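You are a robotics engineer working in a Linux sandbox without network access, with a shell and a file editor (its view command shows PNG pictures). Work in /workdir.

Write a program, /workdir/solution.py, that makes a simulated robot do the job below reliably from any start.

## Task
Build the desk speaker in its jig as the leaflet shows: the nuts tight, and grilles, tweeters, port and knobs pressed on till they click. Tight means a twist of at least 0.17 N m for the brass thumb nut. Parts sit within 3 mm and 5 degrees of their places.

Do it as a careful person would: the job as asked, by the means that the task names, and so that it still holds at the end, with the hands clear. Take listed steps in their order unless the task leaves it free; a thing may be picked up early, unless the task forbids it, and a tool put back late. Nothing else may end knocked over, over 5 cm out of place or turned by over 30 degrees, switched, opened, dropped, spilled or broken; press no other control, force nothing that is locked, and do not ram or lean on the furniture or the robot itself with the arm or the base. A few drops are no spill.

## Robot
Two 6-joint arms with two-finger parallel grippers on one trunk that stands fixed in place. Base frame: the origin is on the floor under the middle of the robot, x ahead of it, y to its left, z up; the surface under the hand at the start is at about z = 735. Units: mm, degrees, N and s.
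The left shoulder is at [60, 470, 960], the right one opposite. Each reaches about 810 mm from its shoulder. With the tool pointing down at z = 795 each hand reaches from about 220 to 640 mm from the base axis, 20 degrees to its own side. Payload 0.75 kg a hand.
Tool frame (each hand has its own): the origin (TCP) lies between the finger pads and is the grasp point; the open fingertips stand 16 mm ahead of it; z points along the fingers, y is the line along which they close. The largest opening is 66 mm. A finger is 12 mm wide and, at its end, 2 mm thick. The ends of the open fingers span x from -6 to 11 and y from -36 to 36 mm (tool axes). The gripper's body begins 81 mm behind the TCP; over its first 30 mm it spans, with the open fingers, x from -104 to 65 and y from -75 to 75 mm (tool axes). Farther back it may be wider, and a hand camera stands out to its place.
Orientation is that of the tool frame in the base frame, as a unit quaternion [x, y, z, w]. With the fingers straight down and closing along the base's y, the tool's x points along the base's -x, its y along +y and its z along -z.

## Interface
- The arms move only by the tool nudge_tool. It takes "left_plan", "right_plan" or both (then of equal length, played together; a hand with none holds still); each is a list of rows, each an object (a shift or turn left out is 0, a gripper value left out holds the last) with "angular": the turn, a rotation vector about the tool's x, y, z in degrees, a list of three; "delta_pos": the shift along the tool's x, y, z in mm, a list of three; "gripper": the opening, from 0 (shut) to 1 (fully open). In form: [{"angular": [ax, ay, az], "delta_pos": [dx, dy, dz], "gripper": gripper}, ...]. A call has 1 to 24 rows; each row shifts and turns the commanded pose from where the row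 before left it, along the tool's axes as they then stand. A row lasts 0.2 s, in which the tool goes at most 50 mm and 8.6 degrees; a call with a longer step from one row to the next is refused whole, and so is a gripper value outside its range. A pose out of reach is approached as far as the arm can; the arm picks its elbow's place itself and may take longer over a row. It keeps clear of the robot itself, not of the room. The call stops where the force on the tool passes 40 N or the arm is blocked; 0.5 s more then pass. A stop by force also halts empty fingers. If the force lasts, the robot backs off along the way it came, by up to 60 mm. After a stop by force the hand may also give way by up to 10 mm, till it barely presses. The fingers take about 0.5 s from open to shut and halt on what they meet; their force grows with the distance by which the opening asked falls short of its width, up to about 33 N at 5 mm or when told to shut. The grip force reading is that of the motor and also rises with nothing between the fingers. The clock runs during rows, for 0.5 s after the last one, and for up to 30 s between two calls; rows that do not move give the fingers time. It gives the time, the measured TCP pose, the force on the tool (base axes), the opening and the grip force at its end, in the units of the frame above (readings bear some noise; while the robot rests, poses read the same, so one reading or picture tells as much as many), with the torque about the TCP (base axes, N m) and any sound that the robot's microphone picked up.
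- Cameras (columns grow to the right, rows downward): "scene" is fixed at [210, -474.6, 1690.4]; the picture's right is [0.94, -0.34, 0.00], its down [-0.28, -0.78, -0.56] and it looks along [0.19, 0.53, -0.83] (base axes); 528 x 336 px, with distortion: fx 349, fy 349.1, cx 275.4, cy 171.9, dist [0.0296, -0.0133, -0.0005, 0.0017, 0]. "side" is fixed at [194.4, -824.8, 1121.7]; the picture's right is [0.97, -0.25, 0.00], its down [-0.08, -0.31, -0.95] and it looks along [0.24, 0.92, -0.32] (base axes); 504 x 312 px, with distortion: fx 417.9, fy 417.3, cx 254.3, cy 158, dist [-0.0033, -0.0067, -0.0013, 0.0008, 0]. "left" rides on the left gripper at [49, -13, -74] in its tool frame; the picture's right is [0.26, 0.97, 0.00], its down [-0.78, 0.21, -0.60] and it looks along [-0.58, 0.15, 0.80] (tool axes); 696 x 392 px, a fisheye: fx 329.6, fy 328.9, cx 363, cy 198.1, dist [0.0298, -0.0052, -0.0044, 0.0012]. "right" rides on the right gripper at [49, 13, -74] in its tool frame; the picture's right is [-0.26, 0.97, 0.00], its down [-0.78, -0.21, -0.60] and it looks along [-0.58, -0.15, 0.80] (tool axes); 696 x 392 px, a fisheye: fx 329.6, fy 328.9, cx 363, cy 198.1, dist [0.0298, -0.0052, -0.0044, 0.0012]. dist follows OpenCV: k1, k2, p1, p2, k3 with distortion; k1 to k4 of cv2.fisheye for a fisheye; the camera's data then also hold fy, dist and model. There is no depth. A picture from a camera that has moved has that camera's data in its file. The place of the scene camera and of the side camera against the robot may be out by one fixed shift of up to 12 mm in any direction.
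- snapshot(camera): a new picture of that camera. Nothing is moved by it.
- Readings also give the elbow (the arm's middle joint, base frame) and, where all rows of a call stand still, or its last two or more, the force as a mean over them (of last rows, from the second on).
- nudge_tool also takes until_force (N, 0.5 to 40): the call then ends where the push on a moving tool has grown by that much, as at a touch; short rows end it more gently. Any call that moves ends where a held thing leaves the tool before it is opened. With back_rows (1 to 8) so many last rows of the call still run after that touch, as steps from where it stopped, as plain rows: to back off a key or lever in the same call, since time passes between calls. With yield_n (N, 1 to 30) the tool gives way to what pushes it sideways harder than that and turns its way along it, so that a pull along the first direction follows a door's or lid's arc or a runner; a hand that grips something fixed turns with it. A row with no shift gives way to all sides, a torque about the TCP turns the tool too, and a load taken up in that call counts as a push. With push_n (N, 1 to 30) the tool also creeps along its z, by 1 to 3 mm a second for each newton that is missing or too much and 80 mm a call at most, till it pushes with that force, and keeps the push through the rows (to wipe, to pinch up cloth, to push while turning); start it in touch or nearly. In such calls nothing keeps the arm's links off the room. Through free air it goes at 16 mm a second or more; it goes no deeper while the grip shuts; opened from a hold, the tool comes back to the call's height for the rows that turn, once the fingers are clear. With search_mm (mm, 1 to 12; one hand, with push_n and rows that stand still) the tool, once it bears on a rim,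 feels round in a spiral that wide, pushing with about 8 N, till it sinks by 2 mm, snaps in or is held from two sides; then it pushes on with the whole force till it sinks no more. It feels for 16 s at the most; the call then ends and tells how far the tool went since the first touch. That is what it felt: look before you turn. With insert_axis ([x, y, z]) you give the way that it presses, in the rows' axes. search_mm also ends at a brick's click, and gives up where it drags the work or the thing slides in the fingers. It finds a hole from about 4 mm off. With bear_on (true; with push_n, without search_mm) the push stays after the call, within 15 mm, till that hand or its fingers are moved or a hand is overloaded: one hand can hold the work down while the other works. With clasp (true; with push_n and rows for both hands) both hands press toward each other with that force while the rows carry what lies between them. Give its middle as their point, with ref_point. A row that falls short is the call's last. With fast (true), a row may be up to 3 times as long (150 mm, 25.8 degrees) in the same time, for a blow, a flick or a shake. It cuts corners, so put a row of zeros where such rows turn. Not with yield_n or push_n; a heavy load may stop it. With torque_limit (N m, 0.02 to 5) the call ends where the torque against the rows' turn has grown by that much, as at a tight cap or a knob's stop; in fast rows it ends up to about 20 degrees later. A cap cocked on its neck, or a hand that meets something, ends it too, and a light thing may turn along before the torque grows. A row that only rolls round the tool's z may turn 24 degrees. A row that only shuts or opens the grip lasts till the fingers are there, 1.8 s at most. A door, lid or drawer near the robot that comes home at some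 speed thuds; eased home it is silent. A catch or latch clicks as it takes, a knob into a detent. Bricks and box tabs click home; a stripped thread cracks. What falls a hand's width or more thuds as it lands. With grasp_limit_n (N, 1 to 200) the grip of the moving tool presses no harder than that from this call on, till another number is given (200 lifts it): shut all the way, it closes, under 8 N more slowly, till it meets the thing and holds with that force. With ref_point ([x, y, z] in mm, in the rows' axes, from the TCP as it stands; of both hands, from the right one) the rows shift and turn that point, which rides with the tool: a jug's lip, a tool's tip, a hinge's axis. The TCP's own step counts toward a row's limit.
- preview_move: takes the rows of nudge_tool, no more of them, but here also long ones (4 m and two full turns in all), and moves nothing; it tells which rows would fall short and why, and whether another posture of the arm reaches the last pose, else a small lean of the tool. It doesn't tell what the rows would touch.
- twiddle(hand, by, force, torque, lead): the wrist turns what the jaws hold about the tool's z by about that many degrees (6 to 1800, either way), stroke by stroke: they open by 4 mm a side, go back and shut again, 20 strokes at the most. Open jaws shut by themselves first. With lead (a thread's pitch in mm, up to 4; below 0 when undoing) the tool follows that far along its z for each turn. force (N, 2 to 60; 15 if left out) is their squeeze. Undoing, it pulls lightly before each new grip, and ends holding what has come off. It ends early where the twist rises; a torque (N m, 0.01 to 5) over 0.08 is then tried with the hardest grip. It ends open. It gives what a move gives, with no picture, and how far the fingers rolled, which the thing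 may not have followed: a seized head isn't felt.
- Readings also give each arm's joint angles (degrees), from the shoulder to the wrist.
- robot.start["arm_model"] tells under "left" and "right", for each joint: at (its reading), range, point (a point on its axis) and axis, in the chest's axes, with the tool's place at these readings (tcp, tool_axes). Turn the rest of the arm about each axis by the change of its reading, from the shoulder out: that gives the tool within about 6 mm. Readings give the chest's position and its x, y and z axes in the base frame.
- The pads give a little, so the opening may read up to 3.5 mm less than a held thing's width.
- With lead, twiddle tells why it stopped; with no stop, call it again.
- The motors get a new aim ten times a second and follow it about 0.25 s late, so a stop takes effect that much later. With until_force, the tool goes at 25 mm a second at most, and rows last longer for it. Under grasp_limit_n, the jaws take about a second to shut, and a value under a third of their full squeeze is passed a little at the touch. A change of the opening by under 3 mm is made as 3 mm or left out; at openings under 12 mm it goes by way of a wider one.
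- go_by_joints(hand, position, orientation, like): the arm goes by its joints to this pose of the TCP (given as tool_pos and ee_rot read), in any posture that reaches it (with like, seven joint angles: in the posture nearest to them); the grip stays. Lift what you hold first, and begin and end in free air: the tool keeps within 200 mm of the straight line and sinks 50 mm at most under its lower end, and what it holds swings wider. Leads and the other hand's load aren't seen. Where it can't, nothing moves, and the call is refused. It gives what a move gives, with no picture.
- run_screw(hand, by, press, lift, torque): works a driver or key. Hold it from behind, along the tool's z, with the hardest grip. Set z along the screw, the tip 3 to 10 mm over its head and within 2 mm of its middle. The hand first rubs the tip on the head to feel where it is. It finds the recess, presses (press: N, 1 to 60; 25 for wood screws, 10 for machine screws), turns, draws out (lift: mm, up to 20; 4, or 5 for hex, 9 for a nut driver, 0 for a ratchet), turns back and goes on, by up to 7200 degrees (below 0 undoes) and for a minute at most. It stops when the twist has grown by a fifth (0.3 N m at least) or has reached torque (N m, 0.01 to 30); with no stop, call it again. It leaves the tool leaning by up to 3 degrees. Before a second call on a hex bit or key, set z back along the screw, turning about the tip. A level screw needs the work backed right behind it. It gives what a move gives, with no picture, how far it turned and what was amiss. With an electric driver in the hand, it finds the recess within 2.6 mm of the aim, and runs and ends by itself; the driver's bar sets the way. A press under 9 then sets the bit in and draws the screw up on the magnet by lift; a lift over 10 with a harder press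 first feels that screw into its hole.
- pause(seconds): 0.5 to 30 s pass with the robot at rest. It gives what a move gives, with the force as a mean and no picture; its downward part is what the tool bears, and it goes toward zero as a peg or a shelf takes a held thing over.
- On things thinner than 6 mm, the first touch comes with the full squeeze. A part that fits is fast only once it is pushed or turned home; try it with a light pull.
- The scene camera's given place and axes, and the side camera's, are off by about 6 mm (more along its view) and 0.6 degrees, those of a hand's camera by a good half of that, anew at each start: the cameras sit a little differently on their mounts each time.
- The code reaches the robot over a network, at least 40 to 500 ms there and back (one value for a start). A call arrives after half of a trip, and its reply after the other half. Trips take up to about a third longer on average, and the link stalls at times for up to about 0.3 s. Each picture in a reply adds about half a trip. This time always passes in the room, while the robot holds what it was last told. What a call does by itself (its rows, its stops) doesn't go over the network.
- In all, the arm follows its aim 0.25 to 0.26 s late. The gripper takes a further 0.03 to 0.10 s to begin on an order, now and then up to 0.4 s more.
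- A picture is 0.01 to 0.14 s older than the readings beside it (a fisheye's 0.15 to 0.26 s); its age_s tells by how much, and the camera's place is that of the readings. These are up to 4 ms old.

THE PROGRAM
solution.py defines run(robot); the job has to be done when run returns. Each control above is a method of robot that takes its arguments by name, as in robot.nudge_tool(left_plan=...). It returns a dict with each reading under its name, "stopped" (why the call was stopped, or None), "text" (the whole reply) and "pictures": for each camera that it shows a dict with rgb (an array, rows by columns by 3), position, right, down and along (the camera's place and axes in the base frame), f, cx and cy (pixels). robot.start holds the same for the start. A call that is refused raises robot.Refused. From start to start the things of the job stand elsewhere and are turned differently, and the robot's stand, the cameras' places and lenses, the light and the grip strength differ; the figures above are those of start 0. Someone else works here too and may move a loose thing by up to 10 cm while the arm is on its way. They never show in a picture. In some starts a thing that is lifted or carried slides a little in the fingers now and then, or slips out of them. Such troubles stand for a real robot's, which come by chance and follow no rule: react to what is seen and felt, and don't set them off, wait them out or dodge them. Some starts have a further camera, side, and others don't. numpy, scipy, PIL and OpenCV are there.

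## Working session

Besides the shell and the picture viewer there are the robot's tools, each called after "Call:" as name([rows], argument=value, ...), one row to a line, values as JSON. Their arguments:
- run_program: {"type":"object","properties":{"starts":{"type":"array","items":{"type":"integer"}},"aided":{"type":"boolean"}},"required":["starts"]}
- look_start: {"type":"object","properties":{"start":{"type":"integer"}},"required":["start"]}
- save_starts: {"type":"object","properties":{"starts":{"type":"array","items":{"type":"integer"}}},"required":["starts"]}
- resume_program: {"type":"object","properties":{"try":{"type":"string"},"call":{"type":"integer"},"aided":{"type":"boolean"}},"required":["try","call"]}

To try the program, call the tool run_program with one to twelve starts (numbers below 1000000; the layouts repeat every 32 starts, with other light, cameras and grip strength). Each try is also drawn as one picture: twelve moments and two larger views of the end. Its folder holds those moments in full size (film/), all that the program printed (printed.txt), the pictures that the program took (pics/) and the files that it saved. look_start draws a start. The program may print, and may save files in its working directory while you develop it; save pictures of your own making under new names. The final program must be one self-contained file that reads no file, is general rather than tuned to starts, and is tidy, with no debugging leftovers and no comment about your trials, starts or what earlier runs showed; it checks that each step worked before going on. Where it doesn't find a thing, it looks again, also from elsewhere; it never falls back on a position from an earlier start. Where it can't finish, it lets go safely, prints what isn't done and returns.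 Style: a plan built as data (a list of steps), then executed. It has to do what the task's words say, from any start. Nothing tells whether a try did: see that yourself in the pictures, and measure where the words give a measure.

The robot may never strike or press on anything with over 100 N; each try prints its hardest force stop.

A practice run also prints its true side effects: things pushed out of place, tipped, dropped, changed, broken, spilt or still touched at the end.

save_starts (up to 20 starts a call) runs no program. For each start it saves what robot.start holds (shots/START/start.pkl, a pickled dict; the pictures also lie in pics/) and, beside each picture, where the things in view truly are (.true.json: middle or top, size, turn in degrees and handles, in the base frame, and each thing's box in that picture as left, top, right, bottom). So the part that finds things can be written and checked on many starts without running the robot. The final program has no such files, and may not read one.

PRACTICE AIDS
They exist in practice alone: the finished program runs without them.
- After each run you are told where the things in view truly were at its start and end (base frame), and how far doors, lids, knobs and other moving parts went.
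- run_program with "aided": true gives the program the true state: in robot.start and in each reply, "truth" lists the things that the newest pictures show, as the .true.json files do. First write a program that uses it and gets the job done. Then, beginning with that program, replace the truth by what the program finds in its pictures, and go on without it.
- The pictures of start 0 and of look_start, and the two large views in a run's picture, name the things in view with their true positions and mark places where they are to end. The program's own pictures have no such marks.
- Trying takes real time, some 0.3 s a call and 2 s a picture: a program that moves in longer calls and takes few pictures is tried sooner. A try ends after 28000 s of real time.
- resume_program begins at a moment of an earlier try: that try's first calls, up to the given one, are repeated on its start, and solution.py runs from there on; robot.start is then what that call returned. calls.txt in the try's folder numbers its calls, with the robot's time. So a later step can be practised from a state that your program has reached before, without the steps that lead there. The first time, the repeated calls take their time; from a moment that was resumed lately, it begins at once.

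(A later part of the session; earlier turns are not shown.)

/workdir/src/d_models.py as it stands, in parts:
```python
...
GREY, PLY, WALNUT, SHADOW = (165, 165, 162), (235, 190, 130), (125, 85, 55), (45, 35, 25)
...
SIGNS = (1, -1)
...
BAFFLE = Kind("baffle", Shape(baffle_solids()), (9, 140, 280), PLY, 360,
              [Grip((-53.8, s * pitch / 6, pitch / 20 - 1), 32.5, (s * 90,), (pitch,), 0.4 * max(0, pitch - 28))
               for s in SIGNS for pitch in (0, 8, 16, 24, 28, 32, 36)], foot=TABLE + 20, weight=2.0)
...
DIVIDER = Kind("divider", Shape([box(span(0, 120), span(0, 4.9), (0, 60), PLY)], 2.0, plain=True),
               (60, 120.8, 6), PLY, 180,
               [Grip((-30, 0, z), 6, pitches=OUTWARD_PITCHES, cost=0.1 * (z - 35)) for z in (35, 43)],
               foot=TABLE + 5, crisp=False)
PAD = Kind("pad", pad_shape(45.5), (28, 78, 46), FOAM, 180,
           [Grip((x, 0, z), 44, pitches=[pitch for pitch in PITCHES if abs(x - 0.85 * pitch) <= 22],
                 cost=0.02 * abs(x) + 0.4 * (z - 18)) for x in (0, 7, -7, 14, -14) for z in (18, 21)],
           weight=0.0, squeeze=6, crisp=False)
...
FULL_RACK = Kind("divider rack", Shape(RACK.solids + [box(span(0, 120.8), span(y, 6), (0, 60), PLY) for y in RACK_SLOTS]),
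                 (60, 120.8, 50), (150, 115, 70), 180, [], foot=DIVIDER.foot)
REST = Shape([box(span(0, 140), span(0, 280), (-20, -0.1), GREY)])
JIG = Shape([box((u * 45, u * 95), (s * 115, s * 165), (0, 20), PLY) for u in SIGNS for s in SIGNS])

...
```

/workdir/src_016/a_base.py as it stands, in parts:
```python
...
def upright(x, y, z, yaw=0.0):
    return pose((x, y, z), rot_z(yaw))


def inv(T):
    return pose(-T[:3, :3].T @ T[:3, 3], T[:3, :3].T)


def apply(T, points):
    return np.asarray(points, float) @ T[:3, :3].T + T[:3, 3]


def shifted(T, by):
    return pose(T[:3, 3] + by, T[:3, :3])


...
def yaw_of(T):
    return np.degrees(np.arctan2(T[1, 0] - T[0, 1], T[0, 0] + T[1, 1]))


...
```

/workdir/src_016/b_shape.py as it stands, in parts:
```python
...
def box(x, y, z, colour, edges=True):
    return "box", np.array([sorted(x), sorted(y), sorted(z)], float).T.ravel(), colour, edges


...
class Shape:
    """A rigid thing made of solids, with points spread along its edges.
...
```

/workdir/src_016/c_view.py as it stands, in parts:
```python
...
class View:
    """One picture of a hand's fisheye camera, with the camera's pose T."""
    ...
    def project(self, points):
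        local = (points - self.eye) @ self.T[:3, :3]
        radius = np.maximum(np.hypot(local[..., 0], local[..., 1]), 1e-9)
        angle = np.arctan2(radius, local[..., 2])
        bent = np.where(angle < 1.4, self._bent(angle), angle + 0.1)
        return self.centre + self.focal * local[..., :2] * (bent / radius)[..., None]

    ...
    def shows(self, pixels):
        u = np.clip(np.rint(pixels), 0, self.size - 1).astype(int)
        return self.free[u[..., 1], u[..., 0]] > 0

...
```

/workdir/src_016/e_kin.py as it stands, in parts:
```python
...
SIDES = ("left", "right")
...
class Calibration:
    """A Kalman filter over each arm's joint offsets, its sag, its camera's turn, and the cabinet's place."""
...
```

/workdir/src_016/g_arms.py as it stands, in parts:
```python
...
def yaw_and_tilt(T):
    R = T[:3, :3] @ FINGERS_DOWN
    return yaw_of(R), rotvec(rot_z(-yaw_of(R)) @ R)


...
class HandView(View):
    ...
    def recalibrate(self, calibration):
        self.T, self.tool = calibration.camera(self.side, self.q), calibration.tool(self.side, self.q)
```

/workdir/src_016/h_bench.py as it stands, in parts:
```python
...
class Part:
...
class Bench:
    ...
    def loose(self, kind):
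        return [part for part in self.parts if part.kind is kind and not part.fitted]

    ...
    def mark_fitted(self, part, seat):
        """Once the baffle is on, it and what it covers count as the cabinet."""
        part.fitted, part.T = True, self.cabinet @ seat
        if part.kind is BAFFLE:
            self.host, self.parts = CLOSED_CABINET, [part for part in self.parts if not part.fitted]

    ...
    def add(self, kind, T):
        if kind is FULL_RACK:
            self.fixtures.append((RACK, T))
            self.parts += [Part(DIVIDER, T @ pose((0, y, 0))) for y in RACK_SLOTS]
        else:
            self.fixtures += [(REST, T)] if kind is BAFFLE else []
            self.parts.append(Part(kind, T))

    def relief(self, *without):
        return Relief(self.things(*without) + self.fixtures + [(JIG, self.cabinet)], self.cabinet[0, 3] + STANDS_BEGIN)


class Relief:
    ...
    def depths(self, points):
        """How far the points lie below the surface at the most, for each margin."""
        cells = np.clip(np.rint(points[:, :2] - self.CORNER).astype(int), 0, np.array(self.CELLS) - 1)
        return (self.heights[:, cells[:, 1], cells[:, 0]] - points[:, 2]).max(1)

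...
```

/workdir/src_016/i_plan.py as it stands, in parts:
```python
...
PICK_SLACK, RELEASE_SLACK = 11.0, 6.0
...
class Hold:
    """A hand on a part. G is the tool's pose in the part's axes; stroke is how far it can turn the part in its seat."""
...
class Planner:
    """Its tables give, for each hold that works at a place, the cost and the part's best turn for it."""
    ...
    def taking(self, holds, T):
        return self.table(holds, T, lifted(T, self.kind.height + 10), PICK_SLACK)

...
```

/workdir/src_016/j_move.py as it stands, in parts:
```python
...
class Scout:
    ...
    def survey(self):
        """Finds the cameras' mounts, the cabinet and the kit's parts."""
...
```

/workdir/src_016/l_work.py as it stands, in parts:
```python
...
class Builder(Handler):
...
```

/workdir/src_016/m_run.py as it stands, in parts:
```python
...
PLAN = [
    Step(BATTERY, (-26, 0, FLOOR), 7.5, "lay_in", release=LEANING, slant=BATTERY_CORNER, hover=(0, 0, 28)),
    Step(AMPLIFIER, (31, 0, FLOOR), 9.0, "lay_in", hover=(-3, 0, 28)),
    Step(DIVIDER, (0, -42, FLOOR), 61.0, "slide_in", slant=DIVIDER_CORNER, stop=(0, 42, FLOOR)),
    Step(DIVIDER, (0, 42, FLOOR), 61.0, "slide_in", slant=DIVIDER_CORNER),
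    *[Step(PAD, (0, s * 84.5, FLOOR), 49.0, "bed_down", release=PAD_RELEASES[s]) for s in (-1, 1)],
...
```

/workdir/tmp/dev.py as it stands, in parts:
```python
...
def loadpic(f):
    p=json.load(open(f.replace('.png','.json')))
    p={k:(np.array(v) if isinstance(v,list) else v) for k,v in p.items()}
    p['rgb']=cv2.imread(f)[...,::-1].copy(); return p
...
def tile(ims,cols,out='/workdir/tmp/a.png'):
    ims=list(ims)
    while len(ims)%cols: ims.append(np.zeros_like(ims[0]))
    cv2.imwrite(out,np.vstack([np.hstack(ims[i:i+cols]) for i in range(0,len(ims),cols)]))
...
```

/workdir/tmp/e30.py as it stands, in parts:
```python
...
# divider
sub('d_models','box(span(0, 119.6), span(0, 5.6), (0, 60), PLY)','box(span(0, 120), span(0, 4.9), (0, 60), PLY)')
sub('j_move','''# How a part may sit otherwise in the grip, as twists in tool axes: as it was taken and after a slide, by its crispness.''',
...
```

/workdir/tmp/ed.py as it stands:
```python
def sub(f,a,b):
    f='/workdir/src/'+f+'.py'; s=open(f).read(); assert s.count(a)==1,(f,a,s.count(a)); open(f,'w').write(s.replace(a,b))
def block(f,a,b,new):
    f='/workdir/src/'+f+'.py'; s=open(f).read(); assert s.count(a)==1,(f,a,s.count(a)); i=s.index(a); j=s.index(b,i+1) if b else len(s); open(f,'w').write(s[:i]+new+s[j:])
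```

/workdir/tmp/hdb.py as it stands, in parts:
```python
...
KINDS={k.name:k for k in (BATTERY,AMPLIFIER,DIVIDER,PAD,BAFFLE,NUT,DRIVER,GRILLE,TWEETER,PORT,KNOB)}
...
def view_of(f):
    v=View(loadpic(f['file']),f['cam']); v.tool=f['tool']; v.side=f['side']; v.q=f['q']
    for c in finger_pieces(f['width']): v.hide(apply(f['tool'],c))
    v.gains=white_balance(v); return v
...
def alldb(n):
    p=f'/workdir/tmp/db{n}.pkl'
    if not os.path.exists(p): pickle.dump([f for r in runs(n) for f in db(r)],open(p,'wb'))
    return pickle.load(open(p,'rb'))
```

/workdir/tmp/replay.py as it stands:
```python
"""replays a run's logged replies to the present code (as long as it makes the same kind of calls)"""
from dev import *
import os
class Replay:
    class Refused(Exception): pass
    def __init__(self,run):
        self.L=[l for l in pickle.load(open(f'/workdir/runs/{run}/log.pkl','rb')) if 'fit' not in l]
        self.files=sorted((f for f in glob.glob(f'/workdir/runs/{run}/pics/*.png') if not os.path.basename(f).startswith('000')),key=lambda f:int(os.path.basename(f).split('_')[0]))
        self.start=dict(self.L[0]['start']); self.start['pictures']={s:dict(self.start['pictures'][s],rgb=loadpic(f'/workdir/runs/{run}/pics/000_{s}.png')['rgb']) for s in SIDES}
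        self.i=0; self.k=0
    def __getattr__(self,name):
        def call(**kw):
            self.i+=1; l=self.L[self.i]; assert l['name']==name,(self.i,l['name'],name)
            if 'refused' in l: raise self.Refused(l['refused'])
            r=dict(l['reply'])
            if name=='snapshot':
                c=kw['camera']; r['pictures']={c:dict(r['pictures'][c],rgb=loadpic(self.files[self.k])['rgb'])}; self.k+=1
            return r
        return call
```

View /workdir/tmp/a.png

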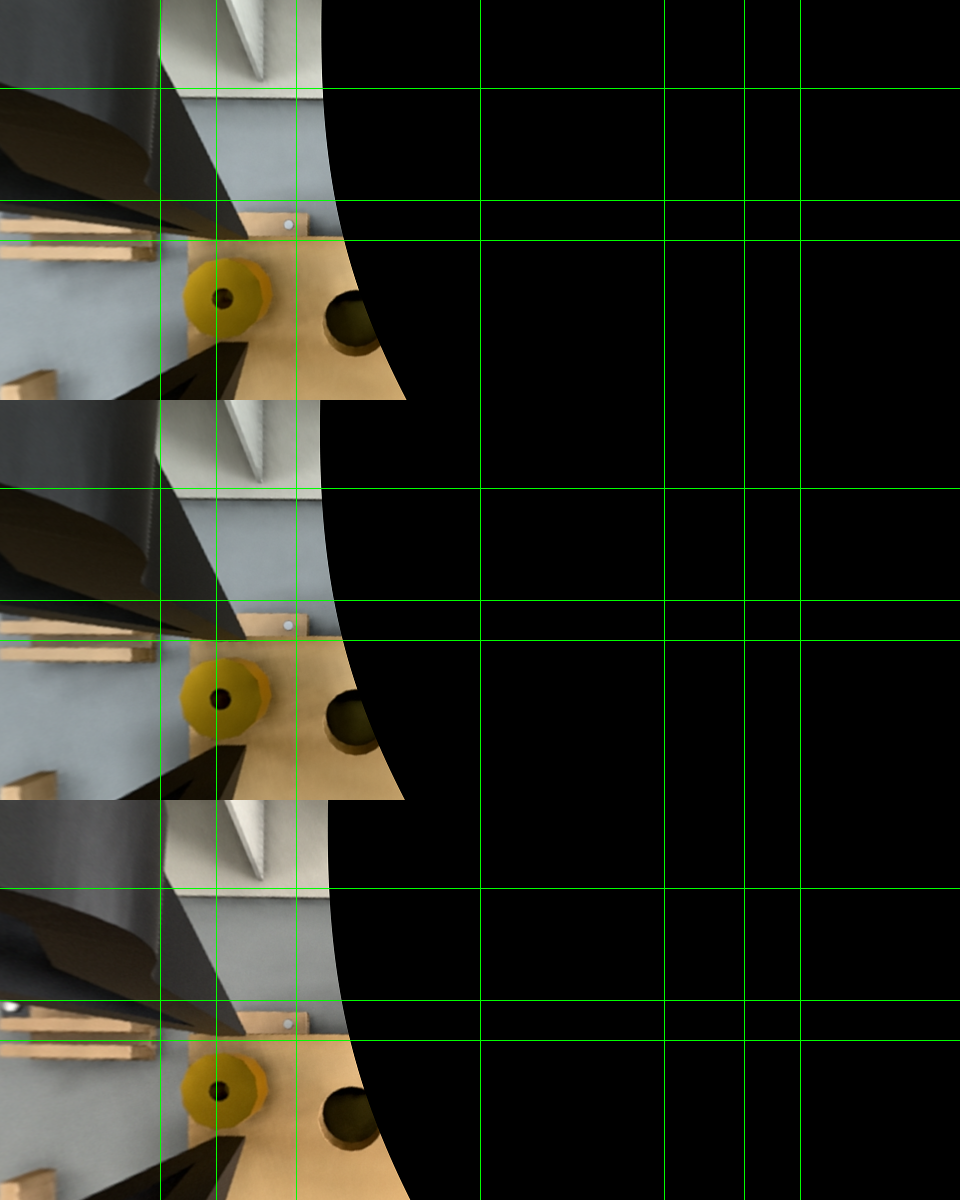

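View /workdir/start0/pics/000_scene.png

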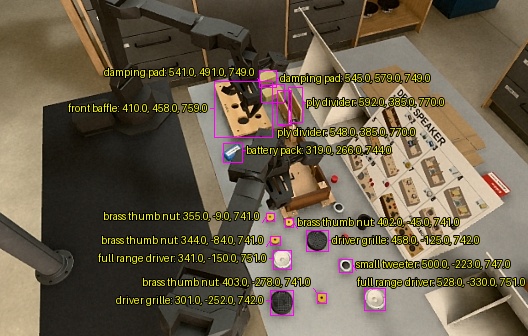

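```bash
cd /workdir/tmp; cat > t36.py <<'EOF'
from replay import *
import dev,os
dev.trace=lambda *a:None
def surveyed(run):
    p=f'/workdir/tmp/sv_{run}.pkl'
    R=Replay(run); b=Builder(R); keep=[]
    b.bench.find_parts=lambda views:keep.extend(views)
    b.survey()
    for v in keep: v.recalibrate(b.calibration)
    return b,keep
if __name__=='__main__':
    b,views=surveyed(sys.argv[1]); C=b.bench.cabinet; ims=[]
    for k,z in [a.split(':') for a in sys.argv[2:]]:
        v=views[int(k)]; z=float(z); s=1.5; print(k,apply(inv(C),v.eye))
        xs,ys=np.meshgrid(np.arange(200,-160,-1/s),np.arange(480,-400,-1/s),indexing='ij')
        px=v.project(apply(C,np.dstack([xs,ys,z+0*xs]))).astype(np.float32)
        im=cv2.remap(np.clip(v.image,0,255).astype(np.uint8)[...,::-1].copy(),px,None,cv2.INTER_CUBIC)
        for x in range(-150,200,50):
            for y in range(-400,481,50): cv2.drawMarker(im,(int((480-y)*s),int((200-x)*s)),(0,255,0),0,7 if x or y else 20)
        ims.append(im)
    tile(ims,1)
EOF
python3 t36.py 016_start20 6:15 7:15
```

```text
6 [  7.52 266.02 327.57]
7 [   5.15 -258.94  319.44]
```

View /workdir/tmp/a.png

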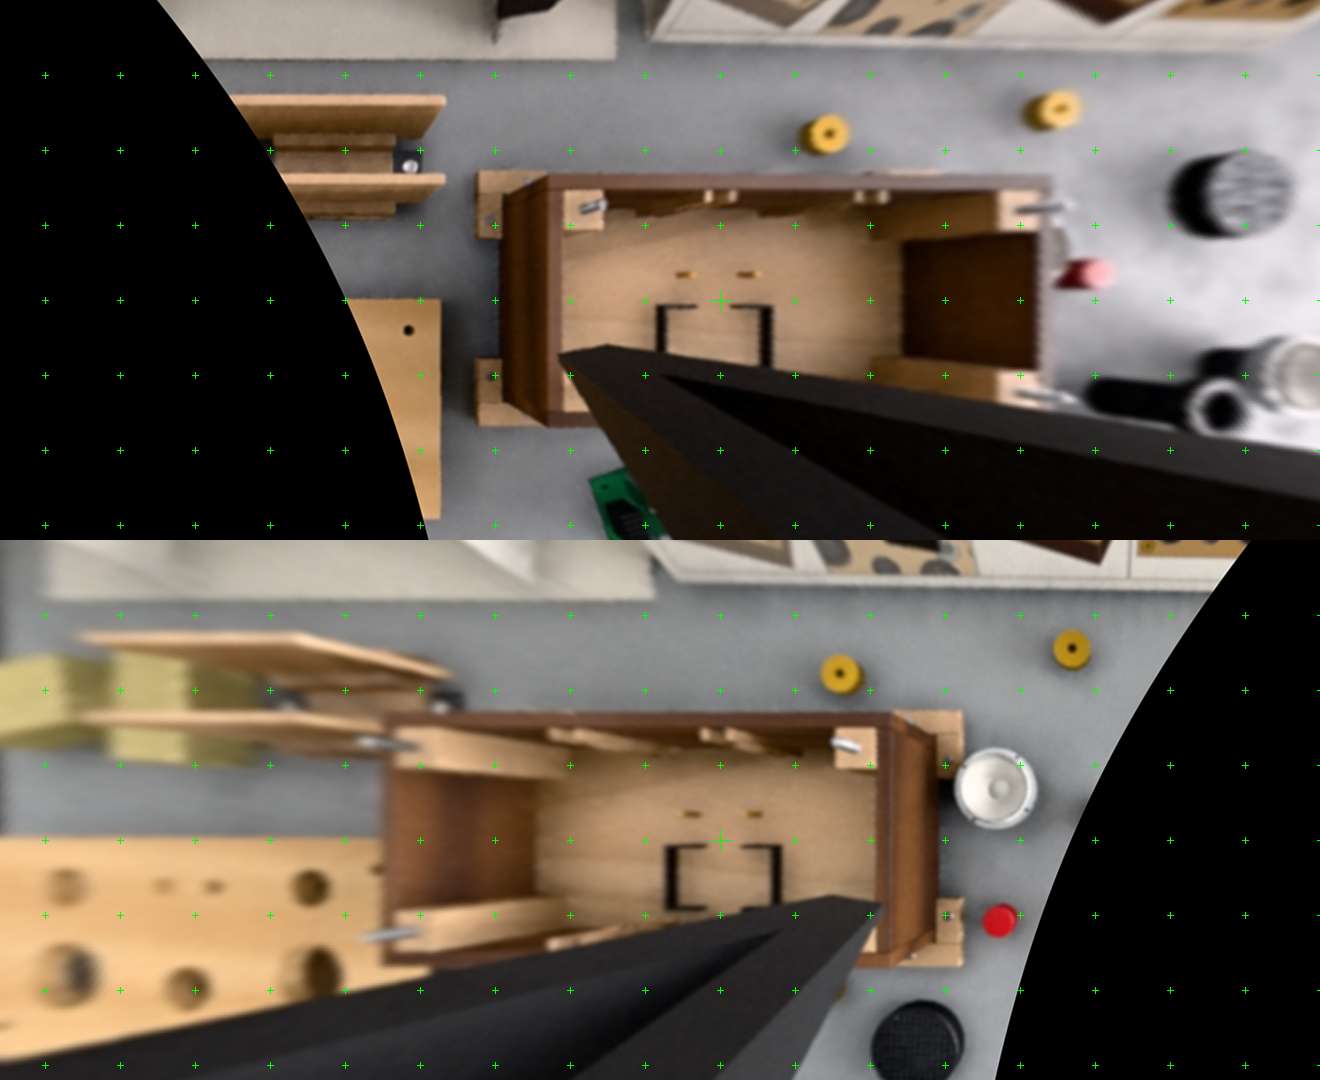

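```bash
cd /workdir/tmp; python3 - <<'EOF'
exec(open('ed.py').read())
sub('d_models','''JIG = Shape([box((u * 45, u * 95), (s * 115, s * 165), (0, 20), PLY) for u in SIGNS for s in SIGNS])''','''JIG = Shape([box((u * 41, u * 86), (s * 105, s * 161), (0, 17), PLY) for u in SIGNS for s in SIGNS])''')
EOF
cat > g1.py <<'EOF'
from hdb import *
LAY=pickle.load(open('lay.pkl','rb'))
def bench_of(s):
    W,C=LAY[s]; cal=Calibration(); cal.x[24:]=*C[:2,3],0; b=Bench(cal)
    D=[T for n,T in W if n=='divider']
    b.add(FULL_RACK,upright(*(D[0][:2,3]+D[1][:2,3])/2,DIVIDER.foot,yaw_of(D[0])))
    for n,T in W:
        if n!='divider': b.add(KINDS[n],upright(*T[:2,3],KINDS[n].foot,yaw_of(T)))
    return b
def advance(b,part):
    """the bench when the part is needed, as the last of its kind"""
    import copy
    c=Bench(b.calibration); c.fixtures=b.fixtures; c.parts=[p if p is part else Part(p.kind,p.T) for p in b.parts]
    last=max(i for i,st in enumerate(PLAN) if st.kind is part.kind)
    for st in PLAN[:last]:
        o=[p for p in c.loose(st.kind) if p is not part]
        if o: c.mark_fitted(o[0],st.seat)
    return c
def ease(P,T):
    holds=[Hold(s,g,t) for s in SIDES for g in P.kind.grips for t in g.turns]; tb=P.taking(holds,T)
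    if not tb: return np.inf,None
    h=min(tb,key=lambda h:tb[h][0]); U=T@tb[h][1]@h.G
    return tb[h][0],(h.side[0],h.pitch,int(yaw_and_tilt(U)[0]),np.round(P.relief.depths(apply(U,P.points[h.side,PICK_SLACK]))).astype(int).tolist())
if __name__=='__main__':
  for s in map(int,sys.argv[1:]):
    b=bench_of(s); C=b.cabinet
    for p in b.parts:
        d=(p.T-C)[:2,3]
        if p.kind in(DIVIDER,PAD,BAFFLE): continue
        P=Planner(advance(b,p),p); c,h=ease(P,p.T)
        if c>4.5:
            print(s,C[:2,3].astype(int),p.kind.name,d.astype(int),'cost %.1f'%c,h)
            if d[0]>70:
                print('      ',' '.join('%d:%.0f'%(y,min(99,ease(P,shifted(p.T,np.array([max(0,94+min(p.kind.size)/2-d[0]),y-d[1],0])))[0])) for y in (-220,-200,-180,-160,-140,-120,80,100,120,140,160,180)))
EOF
(python3 g1.py $(seq 0 15) > o1.txt 2>&1 & python3 g1.py $(seq 16 31) > o2.txt 2>&1; wait); cat o1.txt o2.txt
```

```text
0 [480 130] knob [116 -78] cost 55.6 ('l', 28, -29, [38, 41, 41, 47])
       -220:1 -200:2 -180:2 -160:5 -140:99 -120:99 80:12 100:5 120:2 140:1 160:1 180:1
2 [530  80] nut [116  -1] cost inf None
       -220:27 -200:25 -180:4 -160:20 -140:99 -120:99 80:47 100:42 120:41 140:30 160:3 180:1
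6 [530  30] tweeter [113 -95] cost 58.7 ('r', 40, 49, [48, 48, 51, 56])
       -220:1 -200:1 -180:2 -160:5 -140:48 -120:58 80:53 100:48 120:44 140:35 160:4 180:1
7 [480  80] nut [ 100 -129] cost 56.9 ('r', 24, 39, [58, 61, 64, 71])
       -220:1 -200:1 -180:2 -160:26 -140:51 -120:57 80:33 100:28 120:30 140:2 160:1 180:0
8 [480  30] nut [ 122 -109] cost 47.9 ('r', 24, 29, [27, 31, 34, 41])
       -220:1 -200:1 -180:1 -160:2 -140:5 -120:41 80:39 100:32 120:9 140:4 160:2 180:1
9 [480  80] amplifier [113  -7] cost 5.2 ('l', 32, -12, [-32, -32, -29, -23])
       -220:2 -200:5 -180:6 -160:7 -140:99 -120:99 80:1 100:2 120:3 140:3 160:4 180:5
10 [480  80] knob [134  -6] cost 48.2 ('l', 28, -44, [28, 28, 28, 38])
       -220:1 -200:1 -180:1 -160:2 -140:6 -120:49 80:28 100:4 120:3 140:2 160:1 180:1
11 [480  80] tweeter [115 -57] cost 58.3 ('l', 40, -14, [47, 47, 47, 48])
       -220:1 -200:1 -180:3 -160:3 -140:6 -120:53 80:4 100:2 120:3 140:2 160:1 180:1
12 [480  30] nut [103  84] cost 43.8 ('l', 16, -1, [22, 27, 31, 42])
       -220:1 -200:2 -180:8 -160:30 -140:32 -120:48 80:45 100:43 120:41 140:27 160:3 180:1
12 [480  30] nut [110  26] cost 56.8 ('l', 28, -16, [40, 43, 46, 52])
       -220:1 -200:2 -180:5 -160:22 -140:22 -120:48 80:41 100:38 120:37 140:6 160:2 180:1
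13 [530 130] knob [102 -79] cost inf None
       -220:2 -200:5 -180:99 -160:99 -140:99 -120:99 80:41 100:42 120:28 140:27 160:3 180:1
14 [480  80] battery [-76 213] cost 36.4 ('l', 0, -9, [16, 16, 16, 16])
14 [480  80] tweeter [ 110 -115] cost 55.5 ('r', 32, 14, [36, 39, 42, 48])
       -220:1 -200:1 -180:1 -160:13 -140:26 -120:55 80:3 100:1 120:5 140:2 160:1 180:0
15 [480  80] battery [111  63] cost 47.3 ('l', 16, -85, [24, 31, 34, 49])
       -220:3 -200:4 -180:99 -160:99 -140:99 -120:99 80:44 100:40 120:22 140:7 160:3 180:3
17 [530  30] tweeter [ 128 -113] cost inf None
       -220:1 -200:1 -180:2 -160:3 -140:24 -120:99 80:59 100:50 120:43 140:8 160:2 180:1
19 [530  80] battery [-162  241] cost 24.5 ('l', -30, -104, [4, 11, 16, 16])
19 [530  80] nut [104 -35] cost inf None
       -220:55 -200:50 -180:37 -160:99 -140:99 -120:99 80:53 100:51 120:44 140:35 160:8 180:2
20 [480  80] nut [111 -78] cost inf None
       -220:1 -200:1 -180:2 -160:6 -140:29 -120:58 80:33 100:2 120:6 140:2 160:1 180:1
21 [480 -70] nut [119  14] cost 55.1 ('r', 28, 33, [36, 40, 43, 49])
       -220:0 -200:0 -180:1 -160:1 -140:3 -120:4 80:99 100:59 120:48 140:5 160:2 180:2
22 [480  80] nut [111 -75] cost 59.1 ('l', 40, -26, [54, 54, 57, 62])
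       -220:1 -200:1 -180:2 -160:6 -140:24 -120:58 80:35 100:3 120:9 140:2 160:1 180:1
24 [530 130] nut [116 -56] cost inf None
       -220:32 -200:99 -180:99 -160:99 -140:99 -120:99 80:39 100:30 120:28 140:4 160:2 180:1
26 [530  30] driver [119  54] cost 53.4 ('l', 40, -12, [33, 33, 33, 35])
       -220:1 -200:1 -180:1 -160:4 -140:44 -120:50 80:41 100:36 120:28 140:27 160:2 180:1
26 [530  30] tweeter [ 120 -110] cost 58.6 ('r', 40, 50, [47, 50, 53, 55])
       -220:1 -200:1 -180:1 -160:3 -140:51 -120:59 80:53 100:48 120:42 140:15 160:2 180:1
27 [480 -20] knob [ 101 -157] cost 4.6 ('r', -10, 149, [-3, 1, 5, 18])
       -220:0 -200:0 -180:1 -160:3 -140:28 -120:41 80:56 100:56 120:44 140:29 160:19 180:1
28 [530  30] nut [ 126 -150] cost 35.5 ('r', 40, 51, [12, 17, 17, 32])
       -220:1 -200:1 -180:2 -160:5 -140:48 -120:99 80:59 100:55 120:50 140:21 160:3 180:2
```

```bash
cd /workdir/tmp; cat > t37.py <<'EOF'
from hdb import *
D=alldb('016')
best=[]
for f in D:
    if f['fit']=='host' and any('baffle' in t['name'] and t['centre'][2]==809 for t in f['truth']):
        v=View.__new__(View); p=json.load(open(f['file'].replace('.png','.json'))); v.T=f['cam']; v.focal=np.array([329.,329]); v.centre=np.array([363.,198]); v.dist=np.array(p['dist'])
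        c=v.project(apply(f['poses'][0],[(-70,230,10),(-70,420,10),(-140,230,10),(0,230,10)]))
        if (c[:,0]>60).all() and (c[:,0]<640).all() and (c[:,1]>5).all() and (c[:,1]<385).all(): best.append((-f['cam'][2,3],f))
best.sort(key=lambda p:p[0]); print(len(best))
ims=[]
for _,f in best[:40:10]:
    print(f['run'],f['call'],apply(inv(f['poses'][0]),f['cam'][:3,3])); ims.append(cv2.imread(f['file']))
ims+=[cv2.resize(cv2.imread(f'/workdir/shots/{s}/pics/000_scene.png')[40:236,130:478],(696,392),interpolation=cv2.INTER_CUBIC) for s in (14,19)]
tile(ims,2)
EOF
python3 t37.py; ls /workdir/shots/14 /workdir/shots/14/pics; python3 - <<'EOF'
import pickle,numpy as np
L=pickle.load(open('/workdir/tmp/lay.pkl','rb'))
for s in range(32):
    W,C=L[s]; B=[T for n,T in W if n=='baffle'][0]
    for n,T in W:
        d=(T-B)[:2,3]
        if n!='baffle' and abs(d[0])<115 and abs(d[1])<185 and n not in('pad',): print(s,n,d.round(),round(np.degrees(np.arctan2(T[1,0],T[0,0]))))
EOF
```

```text
257
016_start22 233 [-48.82  72.96 204.61]
016_start28 349 [-46.56  75.76 200.31]
016_start14 310 [ 62.38  63.59 195.35]
016_start31 260 [-35.36  72.   187.1 ]
/workdir/shots/14:
pics
start.pkl

/workdir/shots/14/pics:
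000_left.json
000_left.png
000_left.true.json
000_right.json
000_right.png
000_right.true.json
000_scene.json
000_scene.png
000_scene.true.json
000_side.json
000_side.png
000_side.true.json
3 nut [ -75. -173.] -41
8 nut [-114. -160.] 104
9 battery [-90.  55.] -49
12 amplifier [-111.  -54.] 175
14 battery [  -6. -115.] -99
17 nut [  75. -148.] 70
19 battery [-92. -87.] 166
20 battery [-103.  -86.] 71
23 battery [-110.  -23.] 9
24 nut [-109. -160.] 73
28 battery [-108.    1.] 10
```

View /workdir/tmp/a.png

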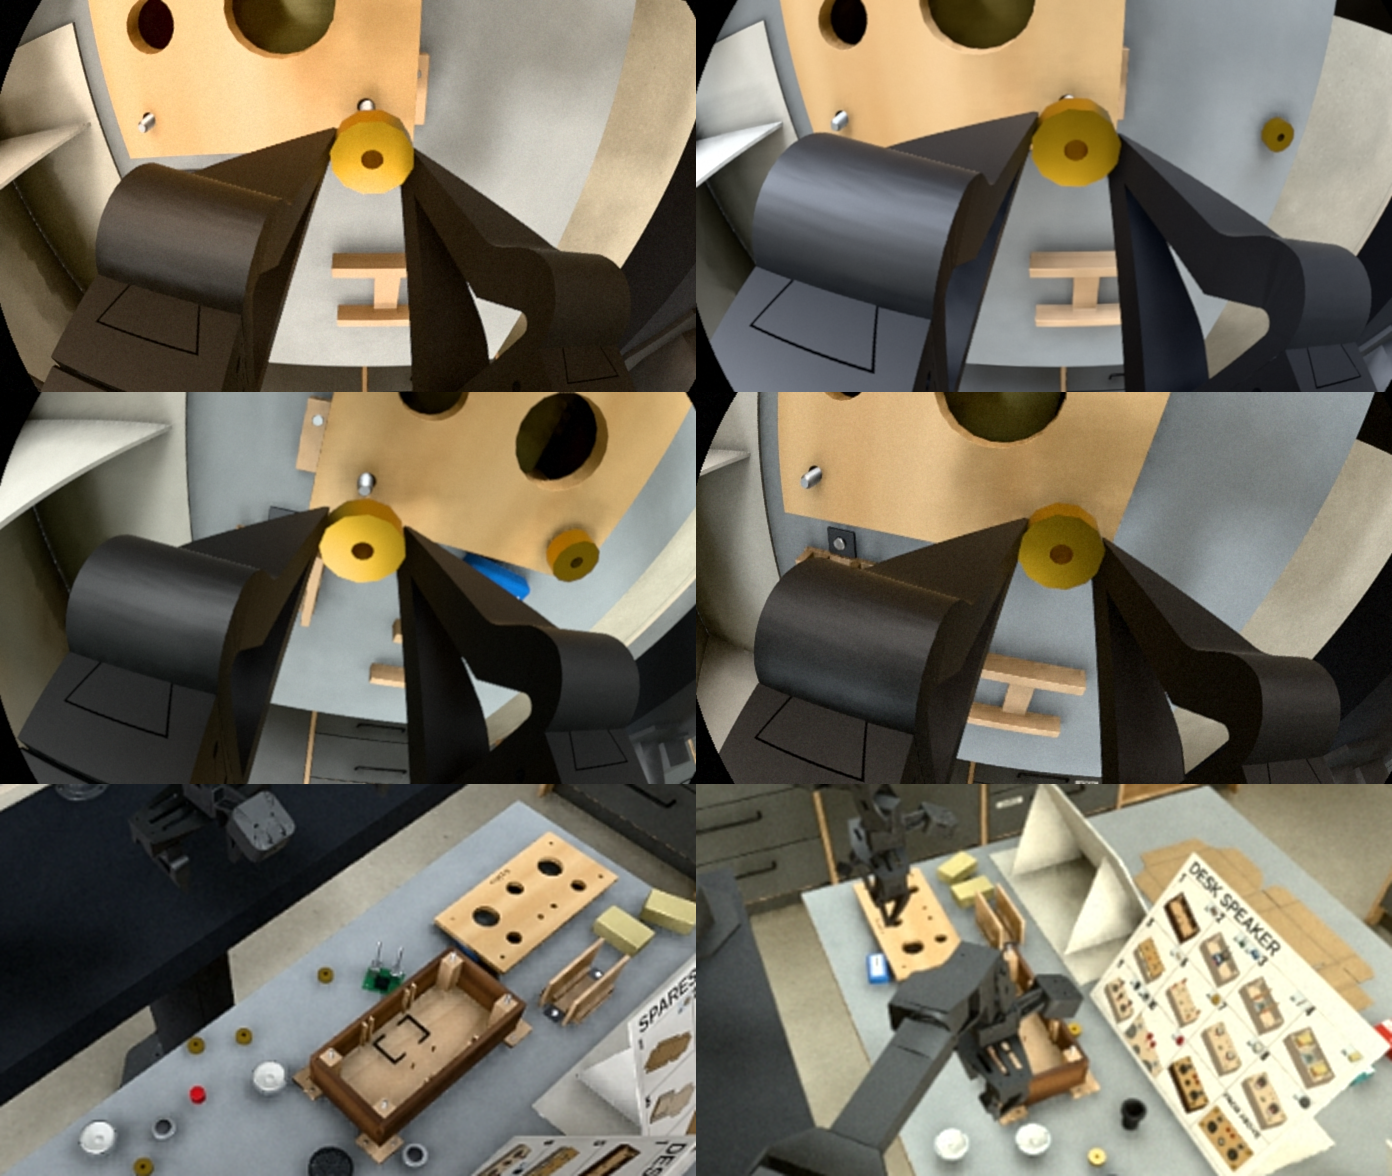

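```bash
cd /workdir/tmp; cat > t38.py <<'EOF'
from hdb import *
D=alldb('016')
H=[f for f in D if 'cam' in f and any('baffle' in t['name'] and t['centre'][2]==809 for t in f['truth'])]
out=[]
for f in H:
    r=int(f['run'][9:]); C=pickle.load(open('lay.pkl','rb'))[r][1] if False else None
LAY=pickle.load(open('lay.pkl','rb'))
for f in H:
    B=shifted(LAY[int(f['run'][9:])][1],np.array([-70,328,0]))
    d=np.linalg.norm(f['cam'][:3,3]-B[:3,3])
    if d<330: out.append((d,f,B))
out.sort(key=lambda p:p[0]); ims=[]
for d,f,B in out:
    v=view_of(f); pts=apply(B,[(x,y,20) for x in(-40,0,40) for y in(-80,0,80)])
    if v.shows(v.project(pts)).mean()<.75: continue
    print(f['run'],f['call'],f['fit'],d); s=2.
    xs,ys=np.meshgrid(np.arange(100,-100,-1/s),np.arange(150,-150,-1/s),indexing='ij')
    px=v.project(apply(B,np.dstack([xs,ys,20+0*xs]))).astype(np.float32)
    im=cv2.remap(loadpic(f['file'])['rgb'][...,::-1].copy(),px,None,cv2.INTER_CUBIC)
    for x in range(-100,100,20):
        for y in range(-140,150,20): cv2.drawMarker(im,(int((150-y)*s),int((100-x)*s)),(0,255,0),0,4 if x or y else 20)
    ims.append(im)
    if len(ims)==4: break
tile(ims,2)
EOF
python3 t38.py
```

```text
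016_start8 1072 stray 290.6053041841303
016_start28 386 host 299.4751586890908
016_start28 386 seated 299.4751586890908
016_start28 370 host 300.17034258457466
```

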